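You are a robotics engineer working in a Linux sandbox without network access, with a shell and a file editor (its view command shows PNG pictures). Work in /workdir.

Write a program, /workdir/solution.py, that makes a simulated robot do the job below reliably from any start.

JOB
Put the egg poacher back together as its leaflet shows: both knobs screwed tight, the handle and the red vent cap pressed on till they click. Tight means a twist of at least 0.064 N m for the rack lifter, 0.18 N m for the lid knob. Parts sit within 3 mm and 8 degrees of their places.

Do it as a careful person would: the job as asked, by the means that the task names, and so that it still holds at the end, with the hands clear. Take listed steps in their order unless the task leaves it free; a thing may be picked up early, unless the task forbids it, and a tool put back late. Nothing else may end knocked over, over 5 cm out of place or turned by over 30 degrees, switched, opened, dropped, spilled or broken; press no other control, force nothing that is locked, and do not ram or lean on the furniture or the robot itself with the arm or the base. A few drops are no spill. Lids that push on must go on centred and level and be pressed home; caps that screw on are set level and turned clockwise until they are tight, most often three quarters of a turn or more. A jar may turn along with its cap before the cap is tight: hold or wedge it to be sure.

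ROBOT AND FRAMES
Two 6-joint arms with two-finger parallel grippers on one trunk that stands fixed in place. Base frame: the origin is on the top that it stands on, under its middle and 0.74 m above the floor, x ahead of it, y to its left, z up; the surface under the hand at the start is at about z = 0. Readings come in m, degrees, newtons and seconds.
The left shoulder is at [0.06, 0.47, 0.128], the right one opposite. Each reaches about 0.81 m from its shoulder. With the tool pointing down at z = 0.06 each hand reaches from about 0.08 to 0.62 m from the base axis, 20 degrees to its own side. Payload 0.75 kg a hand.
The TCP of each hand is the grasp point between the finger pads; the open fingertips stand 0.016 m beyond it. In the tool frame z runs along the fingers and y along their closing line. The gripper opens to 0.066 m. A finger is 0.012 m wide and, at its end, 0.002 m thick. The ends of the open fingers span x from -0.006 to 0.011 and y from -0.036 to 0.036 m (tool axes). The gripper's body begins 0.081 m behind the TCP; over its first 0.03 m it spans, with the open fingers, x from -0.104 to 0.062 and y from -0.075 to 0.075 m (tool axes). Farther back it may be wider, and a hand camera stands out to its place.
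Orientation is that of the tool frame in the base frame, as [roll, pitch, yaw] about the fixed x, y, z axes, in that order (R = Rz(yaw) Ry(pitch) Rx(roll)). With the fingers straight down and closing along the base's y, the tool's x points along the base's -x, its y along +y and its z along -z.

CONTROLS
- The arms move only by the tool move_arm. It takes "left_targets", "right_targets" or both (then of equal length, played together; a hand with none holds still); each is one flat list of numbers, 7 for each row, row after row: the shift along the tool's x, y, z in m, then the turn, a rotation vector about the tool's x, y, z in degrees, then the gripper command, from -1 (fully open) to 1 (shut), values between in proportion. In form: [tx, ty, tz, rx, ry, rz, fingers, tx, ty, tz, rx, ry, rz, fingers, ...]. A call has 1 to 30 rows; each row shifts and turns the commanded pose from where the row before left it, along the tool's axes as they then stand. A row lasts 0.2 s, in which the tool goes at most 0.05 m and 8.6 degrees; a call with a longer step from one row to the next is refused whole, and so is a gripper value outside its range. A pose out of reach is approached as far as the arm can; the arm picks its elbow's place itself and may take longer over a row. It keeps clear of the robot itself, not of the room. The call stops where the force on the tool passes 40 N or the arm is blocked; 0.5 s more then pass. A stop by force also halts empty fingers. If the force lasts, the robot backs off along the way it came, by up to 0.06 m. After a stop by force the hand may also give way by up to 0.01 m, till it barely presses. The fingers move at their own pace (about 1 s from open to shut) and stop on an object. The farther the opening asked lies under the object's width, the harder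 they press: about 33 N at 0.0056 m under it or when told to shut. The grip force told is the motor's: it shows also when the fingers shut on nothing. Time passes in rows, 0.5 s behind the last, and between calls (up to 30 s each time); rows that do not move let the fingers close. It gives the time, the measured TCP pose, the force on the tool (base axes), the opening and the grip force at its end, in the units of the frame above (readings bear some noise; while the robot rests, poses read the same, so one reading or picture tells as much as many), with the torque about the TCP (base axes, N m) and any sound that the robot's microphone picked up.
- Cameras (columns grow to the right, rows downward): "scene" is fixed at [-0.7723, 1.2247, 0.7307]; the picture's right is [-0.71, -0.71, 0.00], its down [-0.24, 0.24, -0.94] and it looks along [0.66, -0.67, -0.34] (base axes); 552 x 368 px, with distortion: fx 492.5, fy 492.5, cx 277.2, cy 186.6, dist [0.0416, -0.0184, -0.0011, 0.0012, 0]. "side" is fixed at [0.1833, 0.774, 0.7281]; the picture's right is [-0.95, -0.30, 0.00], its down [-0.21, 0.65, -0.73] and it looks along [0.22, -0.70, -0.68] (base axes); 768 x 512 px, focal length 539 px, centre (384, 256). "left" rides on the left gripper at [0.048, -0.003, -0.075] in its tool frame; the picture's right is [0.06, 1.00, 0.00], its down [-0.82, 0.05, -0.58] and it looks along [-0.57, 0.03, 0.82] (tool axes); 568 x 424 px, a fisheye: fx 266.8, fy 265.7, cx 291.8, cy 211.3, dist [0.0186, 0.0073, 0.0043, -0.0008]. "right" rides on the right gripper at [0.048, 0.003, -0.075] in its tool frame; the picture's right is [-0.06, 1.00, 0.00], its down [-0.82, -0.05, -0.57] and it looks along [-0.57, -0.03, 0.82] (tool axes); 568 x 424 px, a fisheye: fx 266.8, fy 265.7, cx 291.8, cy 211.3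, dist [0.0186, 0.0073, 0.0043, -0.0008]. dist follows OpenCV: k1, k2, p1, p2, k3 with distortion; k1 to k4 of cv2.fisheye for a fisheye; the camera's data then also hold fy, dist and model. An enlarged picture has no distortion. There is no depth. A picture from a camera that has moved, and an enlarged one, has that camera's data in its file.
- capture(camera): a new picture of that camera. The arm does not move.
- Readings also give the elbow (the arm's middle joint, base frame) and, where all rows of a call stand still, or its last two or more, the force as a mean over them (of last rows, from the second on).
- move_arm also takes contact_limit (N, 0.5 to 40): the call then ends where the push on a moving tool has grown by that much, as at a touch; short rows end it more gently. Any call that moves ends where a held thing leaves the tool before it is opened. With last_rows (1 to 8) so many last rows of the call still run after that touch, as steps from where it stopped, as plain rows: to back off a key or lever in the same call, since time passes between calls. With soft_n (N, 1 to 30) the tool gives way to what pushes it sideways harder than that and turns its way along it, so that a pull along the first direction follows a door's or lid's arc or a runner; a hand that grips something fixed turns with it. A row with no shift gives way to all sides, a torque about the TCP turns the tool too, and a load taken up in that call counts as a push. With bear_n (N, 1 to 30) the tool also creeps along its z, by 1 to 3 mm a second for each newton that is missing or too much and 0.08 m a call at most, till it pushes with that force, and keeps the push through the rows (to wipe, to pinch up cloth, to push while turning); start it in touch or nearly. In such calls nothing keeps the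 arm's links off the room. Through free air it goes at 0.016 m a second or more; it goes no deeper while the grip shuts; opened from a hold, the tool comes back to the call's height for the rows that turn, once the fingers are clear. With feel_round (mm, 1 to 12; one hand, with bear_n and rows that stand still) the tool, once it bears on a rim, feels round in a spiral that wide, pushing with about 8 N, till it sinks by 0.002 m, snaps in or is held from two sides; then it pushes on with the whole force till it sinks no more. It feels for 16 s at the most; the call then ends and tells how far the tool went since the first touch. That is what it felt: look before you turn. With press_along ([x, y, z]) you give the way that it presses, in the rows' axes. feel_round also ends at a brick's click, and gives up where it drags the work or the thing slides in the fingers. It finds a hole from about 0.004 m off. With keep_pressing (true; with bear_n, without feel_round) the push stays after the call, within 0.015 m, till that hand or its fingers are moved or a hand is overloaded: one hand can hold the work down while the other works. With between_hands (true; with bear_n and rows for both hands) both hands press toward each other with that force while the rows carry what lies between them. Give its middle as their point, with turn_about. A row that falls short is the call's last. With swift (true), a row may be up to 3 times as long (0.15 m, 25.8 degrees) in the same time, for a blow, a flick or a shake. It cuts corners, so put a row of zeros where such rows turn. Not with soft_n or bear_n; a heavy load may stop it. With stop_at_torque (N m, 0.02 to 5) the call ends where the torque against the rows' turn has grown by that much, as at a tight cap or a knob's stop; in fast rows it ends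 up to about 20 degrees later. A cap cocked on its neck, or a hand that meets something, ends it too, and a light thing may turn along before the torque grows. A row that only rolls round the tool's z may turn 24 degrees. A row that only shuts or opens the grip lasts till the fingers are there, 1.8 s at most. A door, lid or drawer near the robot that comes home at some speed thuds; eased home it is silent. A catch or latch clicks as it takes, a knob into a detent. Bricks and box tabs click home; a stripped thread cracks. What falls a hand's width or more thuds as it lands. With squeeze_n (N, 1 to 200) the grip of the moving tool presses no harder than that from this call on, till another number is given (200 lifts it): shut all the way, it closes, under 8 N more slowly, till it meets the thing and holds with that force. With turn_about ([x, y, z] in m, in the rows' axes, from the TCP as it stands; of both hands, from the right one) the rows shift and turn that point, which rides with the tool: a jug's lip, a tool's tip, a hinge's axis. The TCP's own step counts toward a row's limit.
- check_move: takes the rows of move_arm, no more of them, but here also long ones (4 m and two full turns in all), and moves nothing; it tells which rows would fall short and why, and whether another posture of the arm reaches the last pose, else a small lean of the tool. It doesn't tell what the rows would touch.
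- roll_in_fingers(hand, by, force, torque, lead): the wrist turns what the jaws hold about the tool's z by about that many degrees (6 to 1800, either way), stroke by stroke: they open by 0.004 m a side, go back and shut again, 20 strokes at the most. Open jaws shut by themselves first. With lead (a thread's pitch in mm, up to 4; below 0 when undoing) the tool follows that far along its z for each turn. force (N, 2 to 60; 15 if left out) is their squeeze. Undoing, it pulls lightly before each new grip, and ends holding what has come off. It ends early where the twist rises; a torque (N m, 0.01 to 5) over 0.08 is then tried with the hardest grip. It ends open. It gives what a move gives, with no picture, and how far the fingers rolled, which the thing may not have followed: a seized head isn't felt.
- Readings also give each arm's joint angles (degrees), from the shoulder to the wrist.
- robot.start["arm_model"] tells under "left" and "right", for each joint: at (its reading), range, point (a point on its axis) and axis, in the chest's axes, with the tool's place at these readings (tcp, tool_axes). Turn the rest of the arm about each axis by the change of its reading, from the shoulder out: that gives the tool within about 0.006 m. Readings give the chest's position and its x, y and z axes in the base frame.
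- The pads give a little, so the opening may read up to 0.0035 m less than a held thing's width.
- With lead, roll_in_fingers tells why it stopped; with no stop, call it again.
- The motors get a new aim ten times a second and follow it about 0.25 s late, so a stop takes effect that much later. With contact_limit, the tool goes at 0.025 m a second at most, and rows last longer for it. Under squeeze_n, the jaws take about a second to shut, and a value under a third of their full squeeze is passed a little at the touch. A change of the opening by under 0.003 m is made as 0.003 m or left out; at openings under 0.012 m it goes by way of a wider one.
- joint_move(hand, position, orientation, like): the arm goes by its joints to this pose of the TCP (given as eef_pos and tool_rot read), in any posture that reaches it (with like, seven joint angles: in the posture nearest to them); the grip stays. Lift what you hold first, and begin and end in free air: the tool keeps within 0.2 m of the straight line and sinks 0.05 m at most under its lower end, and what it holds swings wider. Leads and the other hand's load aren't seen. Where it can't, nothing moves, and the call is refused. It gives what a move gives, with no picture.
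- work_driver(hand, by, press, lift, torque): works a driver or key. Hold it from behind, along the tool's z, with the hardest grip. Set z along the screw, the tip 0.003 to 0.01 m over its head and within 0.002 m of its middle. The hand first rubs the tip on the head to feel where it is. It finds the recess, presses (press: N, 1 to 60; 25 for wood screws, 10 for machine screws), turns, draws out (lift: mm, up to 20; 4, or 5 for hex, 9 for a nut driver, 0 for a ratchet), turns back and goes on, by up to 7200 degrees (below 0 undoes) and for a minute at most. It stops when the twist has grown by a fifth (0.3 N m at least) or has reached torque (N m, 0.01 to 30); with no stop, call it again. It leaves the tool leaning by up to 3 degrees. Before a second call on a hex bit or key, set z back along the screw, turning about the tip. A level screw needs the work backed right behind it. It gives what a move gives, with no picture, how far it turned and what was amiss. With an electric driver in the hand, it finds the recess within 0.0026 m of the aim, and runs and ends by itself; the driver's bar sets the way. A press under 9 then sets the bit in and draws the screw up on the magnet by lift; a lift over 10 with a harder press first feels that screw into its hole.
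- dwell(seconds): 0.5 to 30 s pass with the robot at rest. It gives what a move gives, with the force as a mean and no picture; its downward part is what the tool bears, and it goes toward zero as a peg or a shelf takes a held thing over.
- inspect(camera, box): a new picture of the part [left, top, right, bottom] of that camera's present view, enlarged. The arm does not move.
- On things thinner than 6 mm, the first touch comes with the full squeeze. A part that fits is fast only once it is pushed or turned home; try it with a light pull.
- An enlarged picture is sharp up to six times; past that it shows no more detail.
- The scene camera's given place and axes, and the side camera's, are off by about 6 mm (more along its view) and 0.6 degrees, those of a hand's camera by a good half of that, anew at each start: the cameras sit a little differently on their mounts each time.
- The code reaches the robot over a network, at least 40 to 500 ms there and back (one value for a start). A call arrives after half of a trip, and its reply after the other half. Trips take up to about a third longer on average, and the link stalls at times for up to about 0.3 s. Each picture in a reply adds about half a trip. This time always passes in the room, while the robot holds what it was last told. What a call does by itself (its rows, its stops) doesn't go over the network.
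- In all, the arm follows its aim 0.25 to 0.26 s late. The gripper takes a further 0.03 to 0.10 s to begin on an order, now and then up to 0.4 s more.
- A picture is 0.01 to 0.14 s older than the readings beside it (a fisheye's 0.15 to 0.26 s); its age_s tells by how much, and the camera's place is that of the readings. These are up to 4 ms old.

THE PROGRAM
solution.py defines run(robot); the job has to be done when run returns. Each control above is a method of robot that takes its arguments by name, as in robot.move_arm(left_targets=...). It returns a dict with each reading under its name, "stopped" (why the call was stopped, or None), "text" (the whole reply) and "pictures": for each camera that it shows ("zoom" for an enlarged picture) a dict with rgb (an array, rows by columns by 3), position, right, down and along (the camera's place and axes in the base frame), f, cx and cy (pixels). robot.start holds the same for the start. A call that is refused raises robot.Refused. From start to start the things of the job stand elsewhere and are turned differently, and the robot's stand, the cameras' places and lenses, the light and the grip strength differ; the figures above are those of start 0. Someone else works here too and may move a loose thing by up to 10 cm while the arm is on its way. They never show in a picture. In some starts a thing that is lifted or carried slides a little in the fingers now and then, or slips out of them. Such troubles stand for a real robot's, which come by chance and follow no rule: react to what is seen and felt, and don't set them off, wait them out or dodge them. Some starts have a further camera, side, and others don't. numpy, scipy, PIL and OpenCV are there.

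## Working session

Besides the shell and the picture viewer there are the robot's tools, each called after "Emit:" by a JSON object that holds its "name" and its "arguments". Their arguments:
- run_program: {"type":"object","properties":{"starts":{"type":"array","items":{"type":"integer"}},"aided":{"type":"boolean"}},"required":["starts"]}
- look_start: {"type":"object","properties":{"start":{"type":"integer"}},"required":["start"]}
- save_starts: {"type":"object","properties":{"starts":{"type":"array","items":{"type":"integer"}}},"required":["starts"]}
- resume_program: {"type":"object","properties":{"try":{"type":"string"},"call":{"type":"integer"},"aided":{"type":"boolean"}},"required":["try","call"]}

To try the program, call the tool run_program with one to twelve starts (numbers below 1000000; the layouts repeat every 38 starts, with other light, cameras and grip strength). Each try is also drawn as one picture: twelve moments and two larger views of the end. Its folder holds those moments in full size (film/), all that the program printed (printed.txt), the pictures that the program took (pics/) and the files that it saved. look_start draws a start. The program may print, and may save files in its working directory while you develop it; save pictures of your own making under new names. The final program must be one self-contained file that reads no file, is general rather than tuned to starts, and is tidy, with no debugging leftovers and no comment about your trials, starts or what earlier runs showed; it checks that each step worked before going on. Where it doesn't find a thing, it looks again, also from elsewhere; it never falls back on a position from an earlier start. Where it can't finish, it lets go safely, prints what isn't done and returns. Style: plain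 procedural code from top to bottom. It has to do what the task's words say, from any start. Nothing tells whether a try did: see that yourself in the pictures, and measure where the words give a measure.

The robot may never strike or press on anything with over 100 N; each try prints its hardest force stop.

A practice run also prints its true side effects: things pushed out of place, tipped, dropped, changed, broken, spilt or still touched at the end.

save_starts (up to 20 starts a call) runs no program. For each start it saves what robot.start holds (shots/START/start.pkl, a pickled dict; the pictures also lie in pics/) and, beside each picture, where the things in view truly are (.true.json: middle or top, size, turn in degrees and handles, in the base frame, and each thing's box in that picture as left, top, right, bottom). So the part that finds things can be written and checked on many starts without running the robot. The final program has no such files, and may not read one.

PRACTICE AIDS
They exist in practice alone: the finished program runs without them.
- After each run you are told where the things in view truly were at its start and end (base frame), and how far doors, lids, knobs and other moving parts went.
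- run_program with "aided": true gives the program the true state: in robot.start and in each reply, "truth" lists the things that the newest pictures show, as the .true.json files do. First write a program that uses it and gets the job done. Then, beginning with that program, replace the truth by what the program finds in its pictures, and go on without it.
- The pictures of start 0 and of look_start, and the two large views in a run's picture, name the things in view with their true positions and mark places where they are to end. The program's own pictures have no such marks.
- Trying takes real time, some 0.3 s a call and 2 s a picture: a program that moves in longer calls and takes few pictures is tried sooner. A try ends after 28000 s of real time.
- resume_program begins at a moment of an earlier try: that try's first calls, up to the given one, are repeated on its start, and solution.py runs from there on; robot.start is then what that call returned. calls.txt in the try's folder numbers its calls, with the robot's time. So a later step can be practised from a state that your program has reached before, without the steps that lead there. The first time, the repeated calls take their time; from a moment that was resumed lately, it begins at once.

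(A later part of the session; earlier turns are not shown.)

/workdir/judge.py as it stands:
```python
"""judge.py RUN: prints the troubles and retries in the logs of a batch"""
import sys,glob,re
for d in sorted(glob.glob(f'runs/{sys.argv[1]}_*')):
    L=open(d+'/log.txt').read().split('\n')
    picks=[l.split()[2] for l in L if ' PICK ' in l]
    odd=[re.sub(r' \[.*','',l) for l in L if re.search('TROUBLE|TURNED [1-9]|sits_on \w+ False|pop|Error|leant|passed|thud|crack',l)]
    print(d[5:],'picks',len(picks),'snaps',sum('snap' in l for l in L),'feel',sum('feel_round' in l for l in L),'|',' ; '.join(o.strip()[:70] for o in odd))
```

```bash
cd /workdir && python3 judge.py 060
```

```text
060_start39 picks 11 snaps 2 feel 2 | 
060_start41 picks 15 snaps 2 feel 1 | [790] TROUBLE the lifter is no longer where it was ; [831] TROUBLE the lifter is no longer where it was
060_start66 picks 3 snaps 1 feel 0 | [430]    sits_on cup False ; [430] TROUBLE the cup can't be taken as it lies ; [458] TROUBLE the cup can't be taken as it lies ; [488] TROUBLE the cup can't be taken as it lies ; [517] TROUBLE the cup can't be taken as it lies ; [546] TROUBLE the cup can't be taken as it lies
060_start67 picks 11 snaps 2 feel 1 | 
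060_start68 picks 12 snaps 2 feel 0 | [927] TROUBLE the lid is no longer where it was
060_start69 picks 14 snaps 2 feel 1 | [299] TROUBLE the handle is no longer where it was ; [704] TROUBLE the cup does not lie in the fingers as it should
060_start70 picks 12 snaps 2 feel 0 | 
060_start71 picks 13 snaps 2 feel 0 | [466] TROUBLE the rack is no longer where it was
060_start72 picks 13 snaps 2 feel 1 | [968] TURNED 1 ; [996]    sits_on cup False
060_start73 picks 12 snaps 2 feel 2 | [452] TROUBLE the cup is no longer where it was
060_start74 picks 13 snaps 2 feel 0 | [454]    sits_on cup False
060_start75 picks 15 snaps 2 feel 0 | [1117] TROUBLE the lid is no longer where it was ; [1209] TROUBLE the lid slipped out of the fingers ; call 929 {} | heard: thud / stopped in row 6 (right hand): the held th ; [1446] TROUBLE the guard slipped out of the fingers/workdir/judge.py:6: SyntaxWarning: invalid escape sequence '\w'
  odd=[re.sub(r' \[.*','',l) for l in L if re.search('TROUBLE|TURNED [1-9]|sits_on \w+ False|pop|Error|leant|passed|thud|crack',l)]
```

```bash
cd /workdir && wc -l src/*.py && cat src/70_steps.py
```

```text
  153 src/10_head.py
  161 src/20_motion.py
  220 src/25_shapes.py
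  254 src/30_vision.py
   93 src/40_calib.py
  264 src/45_find.py
  187 src/50_plan.py
  230 src/60_handle.py
  444 src/70_steps.py
 2006 total
# ---------------------------------------------------------------- fitting the parts

def fitting(base, seat, entry, rest, press=0, twist=0, peek=(30, 0)):
    """How a part is fitted (mm): its base and its seat there, how far above the seat it first meets
    the base and where it comes to rest, the push (N) or the twist (N m) that takes it home from there,
    and the shift along the tool's x and y from which the seat shows past the part."""
    return SimpleNamespace(base=base, seat=shift(MM * np.array(seat)), entry=entry * MM, rest=rest * MM,
                           press=press, twist=twist, peek=MM * np.array([*peek, 0]))


FITS = {
    "rack": fitting("pan", (0, 0, 28), 30, 0, peek=(0, 0)),
    "handle": fitting("pan", (178.5, 0, 36), 12, 5, press=22, peek=(-30, 45)),
    "cup": fitting("rack", (50, 0, -17.5), 27, 0),
    "lifter": fitting("rack", (0, 0, 8.5), 11, 6, twist=0.11),
    "lid": fitting("pan", (0, 0, 52), 7, 0, peek=(0, 0)),
    "cap": fitting("lid", (0, 46, 24.2), 8.5, 1, press=16),
    "guard": fitting("lid", (0, 0, 22.3), 17.5, 0),
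    "knob": fitting("lid", (0, 0, 30.3), 10, 5, twist=0.27),
}
# Where the fingertips press on a part that has to click, and how far apart they are.
PRESS_SPOT = {"handle": ((-0.063, 0, 0.0176), 0.012), "cap": ((0, 0, 0.0139), 0.004)}
PLAY = 1.5 * MM                 # how far a fitted part may sit off its seat's axis
PAN_REACH = 0.548               # the pan's axis must be this near the right shoulder for screwing


def bear_down(hand, rows, force, rotate=(0, 0, 0), **options):
    nudge(hand, np.zeros(3), rotate, rows, bear_n=force, press_along=[float(x) for x in -tool(hand)[2, :3]], **options)


def offer(hand, base, seat):
    """Slides the part in the fingers onto its seat, as far as it goes freely."""
    thing = state.load
    how = FITS[thing.kind]

    def goal(above):
        return shift(0, 0, above) @ levelled(base.pose) @ seat @ inverse(state.in_hand)

    for _ in range(3):
        hovers = [shift(goal(0)[:3, :3] @ (how.peek * [1, side, 1]) * LEVEL) @ goal(how.entry + 0.03)
                  for side in (1, -1)]
        travel(hand, min(hovers, key=lambda pose: strain(hand, pose)))
        refit_held(hand)
        wide = thing.kind in ("rack", "lid", "cup")
        view = look_at(hand, apply(goal(0), state.grasp.on_tool), 0.15 if wide else 0.075)
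        if refit(base, [past_load(view)], side=3 * MM, height=1.5 * MM, yaw=2 * DEG) < 0.33:
            raise Trouble(f"the {base.kind} is no longer where it was")
        move(hand, goal(how.entry + 0.02), tries=1)
        centre_on(hand, goal(0), within=1 * MM)
        sink_to(hand, goal(how.entry + 5 * MM))
        refit_held(hand)
        centre_on(hand, goal(0), within=1 * MM if wide else 0.4 * MM)
        by, rotate = correction(hand, goal(0))
        if norm(by[:2]) > 4 * MM or norm(rotate) > 5 * DEG:
            raise Trouble(f"the {thing.kind} could not be lined up with its seat")
        state.heard = ""
        end = goal(how.rest + state.grasp.drop)
        enough = max(2.5 * MM, 0.3 * (how.entry - how.rest))
        sink_to(hand, end)
        if height_over(hand, end) > enough and thing.kind not in STEEL:
            relax(hand)
            bear_down(hand, 2, 10, feel_round=3)
        if height_over(hand, end) < enough:
            return
        relax(hand)
        rise(hand, 0.02)
    raise Trouble(f"the {thing.kind} did not go onto the {base.kind}")


def has_clicked():
    return state.heard.rfind("snap") > state.heard.rfind("pop")


def press_on_top(hand, thing):
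    """Presses a part that has been let go with the fingertips; so it is free to line itself up."""
    spot, width = PRESS_SPOT[thing.kind]
    held = thing.pose @ inverse(state.in_hand)
    goal = shift(apply(thing.pose, spot) - apply(held, (0.004, 0, TIP))) @ held
    set_fingers(hand, width)
    centre_on(hand, goal, within=1 * MM)
    sink_to(hand, goal)
    for force in range(FITS[thing.kind].press, 31, 2):
        if not has_clicked():
            bear_down(hand, 5, force)
    relax(hand)
    rise(hand, 0.03)


def press_home(hand, seated):
    """Presses the part in the fingers down till it clicks, and lets it go."""
    thing = state.load
    bear_down(hand, 10, FITS[thing.kind].press)
    if not has_clicked() and height_over(hand, seated @ inverse(state.in_hand)) > 4 * MM:
        raise Trouble(f"the {thing.kind} does not go down onto its seat")
    let_go(hand, 0.02)
    if not has_clicked():
        press_on_top(hand, thing)
    if not has_clicked():
        raise Trouble(f"the {thing.kind} did not click")


def resting(thing, seat):
    """Where a part comes to rest that is let go on this seat."""
    how = FITS[thing.kind]
    return levelled(the(how.base).pose) @ shift(0, 0, how.rest) @ seat


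def sits_on(thing, seat, turned):
    """Whether a part, as last seen, rests on this seat, turned by no more than that.

    A cup that is level and that low can only be in its hole.
    """
    miss = inverse(resting(thing, seat)) @ thing.pose
    aside = 0.012 if thing.kind == "cup" else 5 * MM
    return (norm(place_of(miss)[:2]) < aside and miss[2, 3] < 4 * MM and tilt_of(miss) * RADIUS[thing.kind] < 3 * MM
            and (thing.kind in ROUND or abs(yaw_of(miss)) < turned))


def note_fitted(thing, seat):
    """Notes a part as fitted. It has little play on its seat; if it is seen farther off, the pan has moved."""
    miss = (place_of(thing.pose) - place_of(resting(thing, seat))) * LEVEL
    carry(the("pan"), shift(miss * (1 - PLAY / max(norm(miss), PLAY))))
    thing.base = the(FITS[thing.kind].base)


def is_seen_on(hand, thing, seat):
    """Looks from where the hand is whether a part that has been let go sits where it should."""
    view = look_at(hand, middle_of(thing), max(RADIUS[thing.kind] + 0.03, 0.08))
    thing.pose = resting(thing, seat)
    if thing.kind != "lid":
        refit(the(FITS[thing.kind].base), [view], side=3 * MM, yaw=1 * DEG)
        thing.pose = resting(thing, seat)
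    share = refit(thing, [view], side=3 * MM, height=2.5 * MM, tilt=2 * DEG)
    return share > 0.4 and sits_on(thing, seat, 4 * DEG)


def fit_part(thing, seats):
    """One attempt to take a loose part to one of these seats; tells whether it is there now."""
    how = FITS[thing.kind]
    base = the(how.base)
    examine(thing)
    if not how.press and any(norm(place_of(thing.pose) - place_of(resting(thing, seat))) < 0.015 for seat in seats):
        examine(base, state.working)
        for seat in seats:
            if sits_on(thing, seat, 5 * DEG):
                note_fitted(thing, seat)
                return True
    goals = [base.pose @ seat for seat in seats]
    way = best_way([way for way in ways_to_pick(thing) if way.grasp.fits], goals)
    if way is None:
        make_way(thing, ways_to_seat(thing.kind, goals))
        return False
    seat = inverse(base.pose) @ way.goal
    pick(thing, way)
    offer(way.hand, base, seat)
    if how.press:
        press_home(way.hand, levelled(base.pose) @ seat)
        thing.pose = base.pose @ seat
    else:
        let_go(way.hand, 0.009 if thing.kind == "cup" else 0.02)
        if not is_seen_on(way.hand, thing, seat):
            return False
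    note_fitted(thing, seat)
    return True


def persist(what, attempt, *arguments):
    """Repeats an attempt till it has a result, and returns that; clears up after each trouble."""
    troubles, shaken = 0, False
    for _ in range(12):
        try:
            if shaken:
                shaken = False
                examine(the("lid") if the("lid").base else the("pan"))
            if result := attempt(*arguments):
                return result
        except Trouble as trouble:
            print(f"{what}: {trouble}")
            free_the_hand()
            troubles, shaken = troubles + 1, True
            if troubles == 5:
                break
    raise Trouble(f"{what} could not be done")


def install(kind, thing=None, seat=None):
    seats = twins(kind, FITS[kind].seat if seat is None else seat)
    persist(f"fitting the {kind}", fit_part, thing or the(kind), seats)


# ---------------------------------------------------------------- moving the pan

def in_the_way(goal):
    """The room that the pan and its handle need to stand at the goal, and the parts in that room."""
    pan = the("pan")
    path = [make_thing("pan", shift(t * (place_of(goal) - place_of(pan.pose))) @ pan.pose) for t in (0.3, 0.65, 1)]
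    room = path + [make_thing("handle", goal @ FITS["handle"].seat)]
    blockers = []
    for thing in loose():
        tall = height_map(state.things, extra=path if thing.kind == "handle" else room) > 0.045
        gaps = distance_from(tall & (height_map(state.things) <= 0.045))
        nearest = height_at(gaps, apply(thing.pose, POINTS[thing.kind])).min()
        if nearest < 6 * MM or height_at(gaps, middle_of(thing)) < 0.032:
            blockers.append(thing)
    return room, blockers


def pan_goal():
    """Where the right arm can turn the knobs: near the pan's place, with little in the way."""
    pan = the("pan")
    out = (place_of(pan.pose) - SHOULDER["right"]) * LEVEL
    if 0.4 < norm(out) < PAN_REACH + 6 * MM:
        return pan.pose
    steps = [PAN_REACH * heading(bearing(out) + swing * DEG) - out for swing in (0, 1, -1, 2, -2, 3, -3)]
    best = min(steps, key=lambda step: norm(step) / 0.015 + len(in_the_way(shift(step) @ pan.pose)[1]))
    return shift(best) @ pan.pose


def drag_pan(goal):
    """Pinches the pan's rim and draws it to the goal."""
    pan, hand = the("pan"), "right"
    step = place_of(goal) - place_of(pan.pose)
    way = heading(bearing(step))
    pinch = min((tool_at(0.0965 * way + [0, 0, 0.052], bearing(way) + side * np.pi / 2) @ shift(-0.0035, 0, -0.011)
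                 for side in (1, -1)), key=lambda pose: strain(hand, shift(place_of(pan.pose)) @ pose))
    travel(hand, shift(place_of(pan.pose) + [0, 0, 0.045]) @ pinch)
    if refit(pan, [look(hand)], side=3 * MM, yaw=1 * DEG) < 0.3:
        raise Trouble("the pan is no longer where it was")
    set_fingers(hand, 0.02)
    start = shift(place_of(pan.pose)) @ pinch
    centre_on(hand, start, within=1.5 * MM)
    sink_to(hand, start)
    set_fingers(hand, 0)
    start = tool(hand)
    for _ in range(20):
        by = correction(hand, shift(step) @ start)[0]
        if norm(by[:2]) < 2 * MM or not nudge(hand, by * min(1, 0.012 / norm(by)), rows=2):
            break
    set_pose(pan, shift((place_of(tool(hand)) - place_of(start)) * LEVEL) @ pan.pose)
    relax(hand)
    set_fingers(hand, 0.02)
    rise(hand, 0.04)


def place_pan():
    """One round of clearing the pan's way and drawing it into reach; tells whether it stands there."""
    examine(the("pan"), "right")
    goal = pan_goal()
    state.reserved, blockers = in_the_way(goal)
    for thing in blockers:
        examine(thing)
        if among(thing, in_the_way(goal)[1]):
            make_way(thing)
    if in_the_way(goal)[1]:
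        return False
    if goal is the("pan").pose:
        return True
    drag_pan(goal)
    return False


# ---------------------------------------------------------------- screwing

HEAD = {"lifter": (0.025, 0.021), "knob": (0.028, 0.037)}      # the TCP's height over the foot; the width
BEARING = {"lifter": 5, "knob": 9}      # the push (N) while a knob is run down
STROKE = 255 * DEG


def stand_over(thing, roll):
    """Brings the open fingers round a knob, on its axis, with the wrist at this roll."""
    hand = "right"
    place = place_of(thing.pose) + [0, 0, HEAD[thing.kind][0]]
    if abs(wrist_roll(hand) - roll) > 10 * DEG:
        roll_to(hand, roll, 23 * DEG)
    goal = tool_at(place, yaw_of(tool(hand) @ DOWN))
    if tool(hand)[2, 3] < place[2] - 2 * MM:
        move(hand, shift(0, 0, 3 * MM) @ goal, within=3 * MM, tries=2)
    centre_on(hand, goal, within=0.8 * MM)
    sink_to(hand, goal, short=1.5 * MM, most=8)


def stroke(thing, angle, pace, force, twist):
    """Grips a knob, turns it bearing down, opens and turns back; tells whether the twist stopped it."""
    hand, count = "right", round(angle / pace)
    back = int(angle / (23.5 * DEG)) + 1
    loose_grip = grip_for(HEAD[thing.kind][1] + 0.013)
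    rows = ([(np.eye(4), 1)] + [(spin(angle / count), 1)] * count + [(shift(0, 0, -3 * MM), loose_grip)]
            + [(spin(-angle / back), loose_grip)] * back)
    if play(hand, rows, bear_n=force, stop_at_torque=twist):
        return False
    reason = state.reply["stopped"]
    state.arm[hand].grip = 1
    relax(hand)
    set_fingers(hand, HEAD[thing.kind][1] + 0.013)
    if "torque" not in reason:
        raise Trouble(f"the hand was stopped: {reason}")
    return True


def come_over(thing):
    """Brings the right hand over a knob and looks where that stands."""
    hand, base = "right", thing.base
    out = place_of(thing.pose) - SHOULDER[hand]
    take_turn(hand)
    set_fingers(hand, FULL_OPENING)
    travel(hand, tool_at(place_of(thing.pose) + [0, 0, 0.065] - 0.02 * heading(bearing(out)), bearing(out)))
    if refit(thing, [look_at(hand, middle_of(thing), 0.045)], side=3 * MM, height=0.5 * MM) < 0.4:
        raise Trouble(f"the {thing.kind} is not on the {base.kind}")
    move(hand, tool_at(place_of(thing.pose) + [0, 0, 0.05], bearing(out)), tries=1)
    set_fingers(hand, HEAD[thing.kind][1] + 0.013)


def is_tight(thing):
    """Tries a knob with a slow turn, pressing its base down firmly; tells whether that met the twist needed."""
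    stand_over(thing, -30 * DEG)
    return stroke(thing, 50 * DEG, 2 * DEG, 15, FITS[thing.kind].twist)


def screw_down(thing):
    """Turns a knob till it is tight."""
    how = FITS[thing.kind]
    come_over(thing)
    lowest = (thing.base.pose @ how.seat)[2, 3]
    for _ in range(16):
        stand_over(thing, -STROKE / 2)
        if stroke(thing, STROKE, 15 * DEG, BEARING[thing.kind], 0.8 * how.twist) and is_tight(thing):
            thing.pose[2, 3] = lowest
            rise("right", 0.035)
            return True
        thing.pose[2, 3] = max(thing.pose[2, 3] - 0.7 * MM, lowest)
    raise Trouble(f"the {thing.kind} does not get tight")


def square_up(thing):
    """Looks how a knob's base is turned to the pan; if it is off, lifts it by the knob, turns it and tightens again."""
    hand, base, pan = "right", thing.base, the("pan")
    examine(base, hand)
    examine(the("handle"), hand)
    pan.pose = shift(place_of(pan.pose)) @ spin(bearing(place_of(the("handle").pose) - place_of(base.pose)))
    off = wrap(yaw_of(base.pose) - yaw_of(pan.pose), np.pi / 2 if base.kind == "rack" else 2 * np.pi)
    if abs(off) < 3 * DEG:
        return True
    come_over(thing)
    stand_over(thing, -off / 2)
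    set_fingers(hand, 0)
    start = tool(hand)
    for _ in range(8):
        if height_over(hand, start) < 1.5 * MM:
            nudge(hand, 2.5 * MM * UP)
    roll_to(hand, wrist_roll(hand) + off, 5 * DEG)
    set_pose(base, base.pose @ spin(-off))
    sink_to(hand, start @ spin(off), short=0.5 * MM, most=8)
    relax(hand)
    set_fingers(hand, HEAD[thing.kind][1] + 0.013)
    tight = is_tight(thing)
    rise(hand, 0.035)
    if not tight:
        screw_down(thing)
    return False


def screw_on(kind):
    install(kind)
    persist(f"tightening the {kind}", screw_down, the(kind))
    persist(f"squaring the {FITS[kind].base}", square_up, the(kind))


# ---------------------------------------------------------------- the job

CUP_SEATS = [spin(yaw) @ FITS["cup"].seat for yaw in ANY_YAW[3::6]]


def check(kind, hand):
    return persist(f"looking at the {kind}", examine, the(kind), hand)


def install_cups():
    """The cups nearest to the right arm go into the holes farthest from the left one."""
    for seat in sorted(CUP_SEATS, key=lambda seat: -norm(place_of(the("rack").pose @ seat) - SHOULDER["left"])):
        install("cup", min(loose("cup"), key=lambda cup: norm(middle_of(cup) - SHOULDER["right"])), seat)


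def turned_cups():
    """The cups in the rack whose tabs do not point outward, each with its seat."""
    views, turned = check("rack", "right"), []
    for cup in [thing for thing in state.things if thing.kind == "cup"]:
        seat = min(CUP_SEATS, key=lambda seat: norm(place_of(resting(cup, seat)) - place_of(cup.pose)))
        if abs(yaw_of(inverse(resting(cup, seat)) @ find_yaw(cup, views)[1])) > 4.5 * DEG:
            turned.append((cup, seat))
    return turned


def install_lifter():
    """Screws the lifter on; cups that have crept round in their holes meanwhile are set in anew."""
    screw_on("lifter")
    for cup, seat in turned_cups():
        cup.base = None
        install("cup", cup, seat)


def install_rack():
    check("pan", "right")
    install("rack")


def install_handle():
    persist("bringing the pan into reach", place_pan)
    install("handle")
    state.reserved = []
    check("rack", "right")


def install_lid():
    check("pan", "left")
    install("lid")


STEPS = [
    ("finding the parts", lambda: find_all(calibrate())),
    ("the rack", install_rack),
    ("the handle", install_handle),
    ("the cups", install_cups),
    ("the rack lifter", install_lifter),
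    ("the lid", install_lid),
    ("the vent cap", lambda: install("cap")),
    ("the finger guard", lambda: install("guard")),
    ("the lid knob", lambda: screw_on("knob")),
]


def run(robot):
    begin(robot)
    for done, (name, step) in enumerate(STEPS):
        try:
            step()
        except Trouble as trouble:
            print(f"Stopped: {trouble}. Not done: {', '.join(name for name, _ in STEPS[done:])}.")
            break
    else:
        print("The egg poacher is put together.")
    try:
        take_turn(None)
    except Trouble as trouble:
        print(f"The hand could not be parked: {trouble}.")
```

```bash
cd /workdir && cat brief.sh && ./brief.sh 060_start66 330 470 | cut -c1-260 | head -120
```

```text
#!/bin/bash
# brief.sh RUN from to [pattern]
grep -E "${4:-DROP|TROUBLE|exam|SEEK|MAKE|PICK|GAVE|Error}" runs/$1/log.txt | grep -v "exam pan" | awk -v a=$2 -v b=$3 '{t=substr($1,2)+0} t>=a && t<=b' | sed -E -e 's/ F\[.*//' -e 's/ key / k/' -e 's/\[[^]]*\] -> //' -e 's/([0-9])\.[0-9]?([] ,v]|$)/\1\2/g' -e 's/ => .*//' | tr -s ' ' | cut -c1-170
[336] #27 exam cup True 0.90 k0.77 [118 76 -1] tilt[-0 -0] yaw-172 true[ 3 -1 2] t0
[336] PICK cup left cost 7 w0.006 [144 54 37] tilt[-0 16] yaw-126v
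[418] #36 exam cup True 0.93 k0.82 [398 -42 24] tilt[-0 0] yaw-42 true[ 2 -2 1] t0
[430] #38 exam rack True 0.46 k0.31 [370 -16 41 ] tilt[4 4] yaw-11 true[-7 9 0] t0
[430] MAKE WAY cup 1
[430] TROUBLE the cup can't be taken as it lies [222 21 174] tilt[0 0 ] yaw-15v
[458] #43 exam cup True 0.66 k0.34 [395 -64 66] tilt[31 -4] yaw-116v true[ 4 9 -2] t0
[458] MAKE WAY cup 1
[458] TROUBLE the cup can't be taken as it lies [ 467 -157 153] tilt[ 0 -0 ] yaw120v
```

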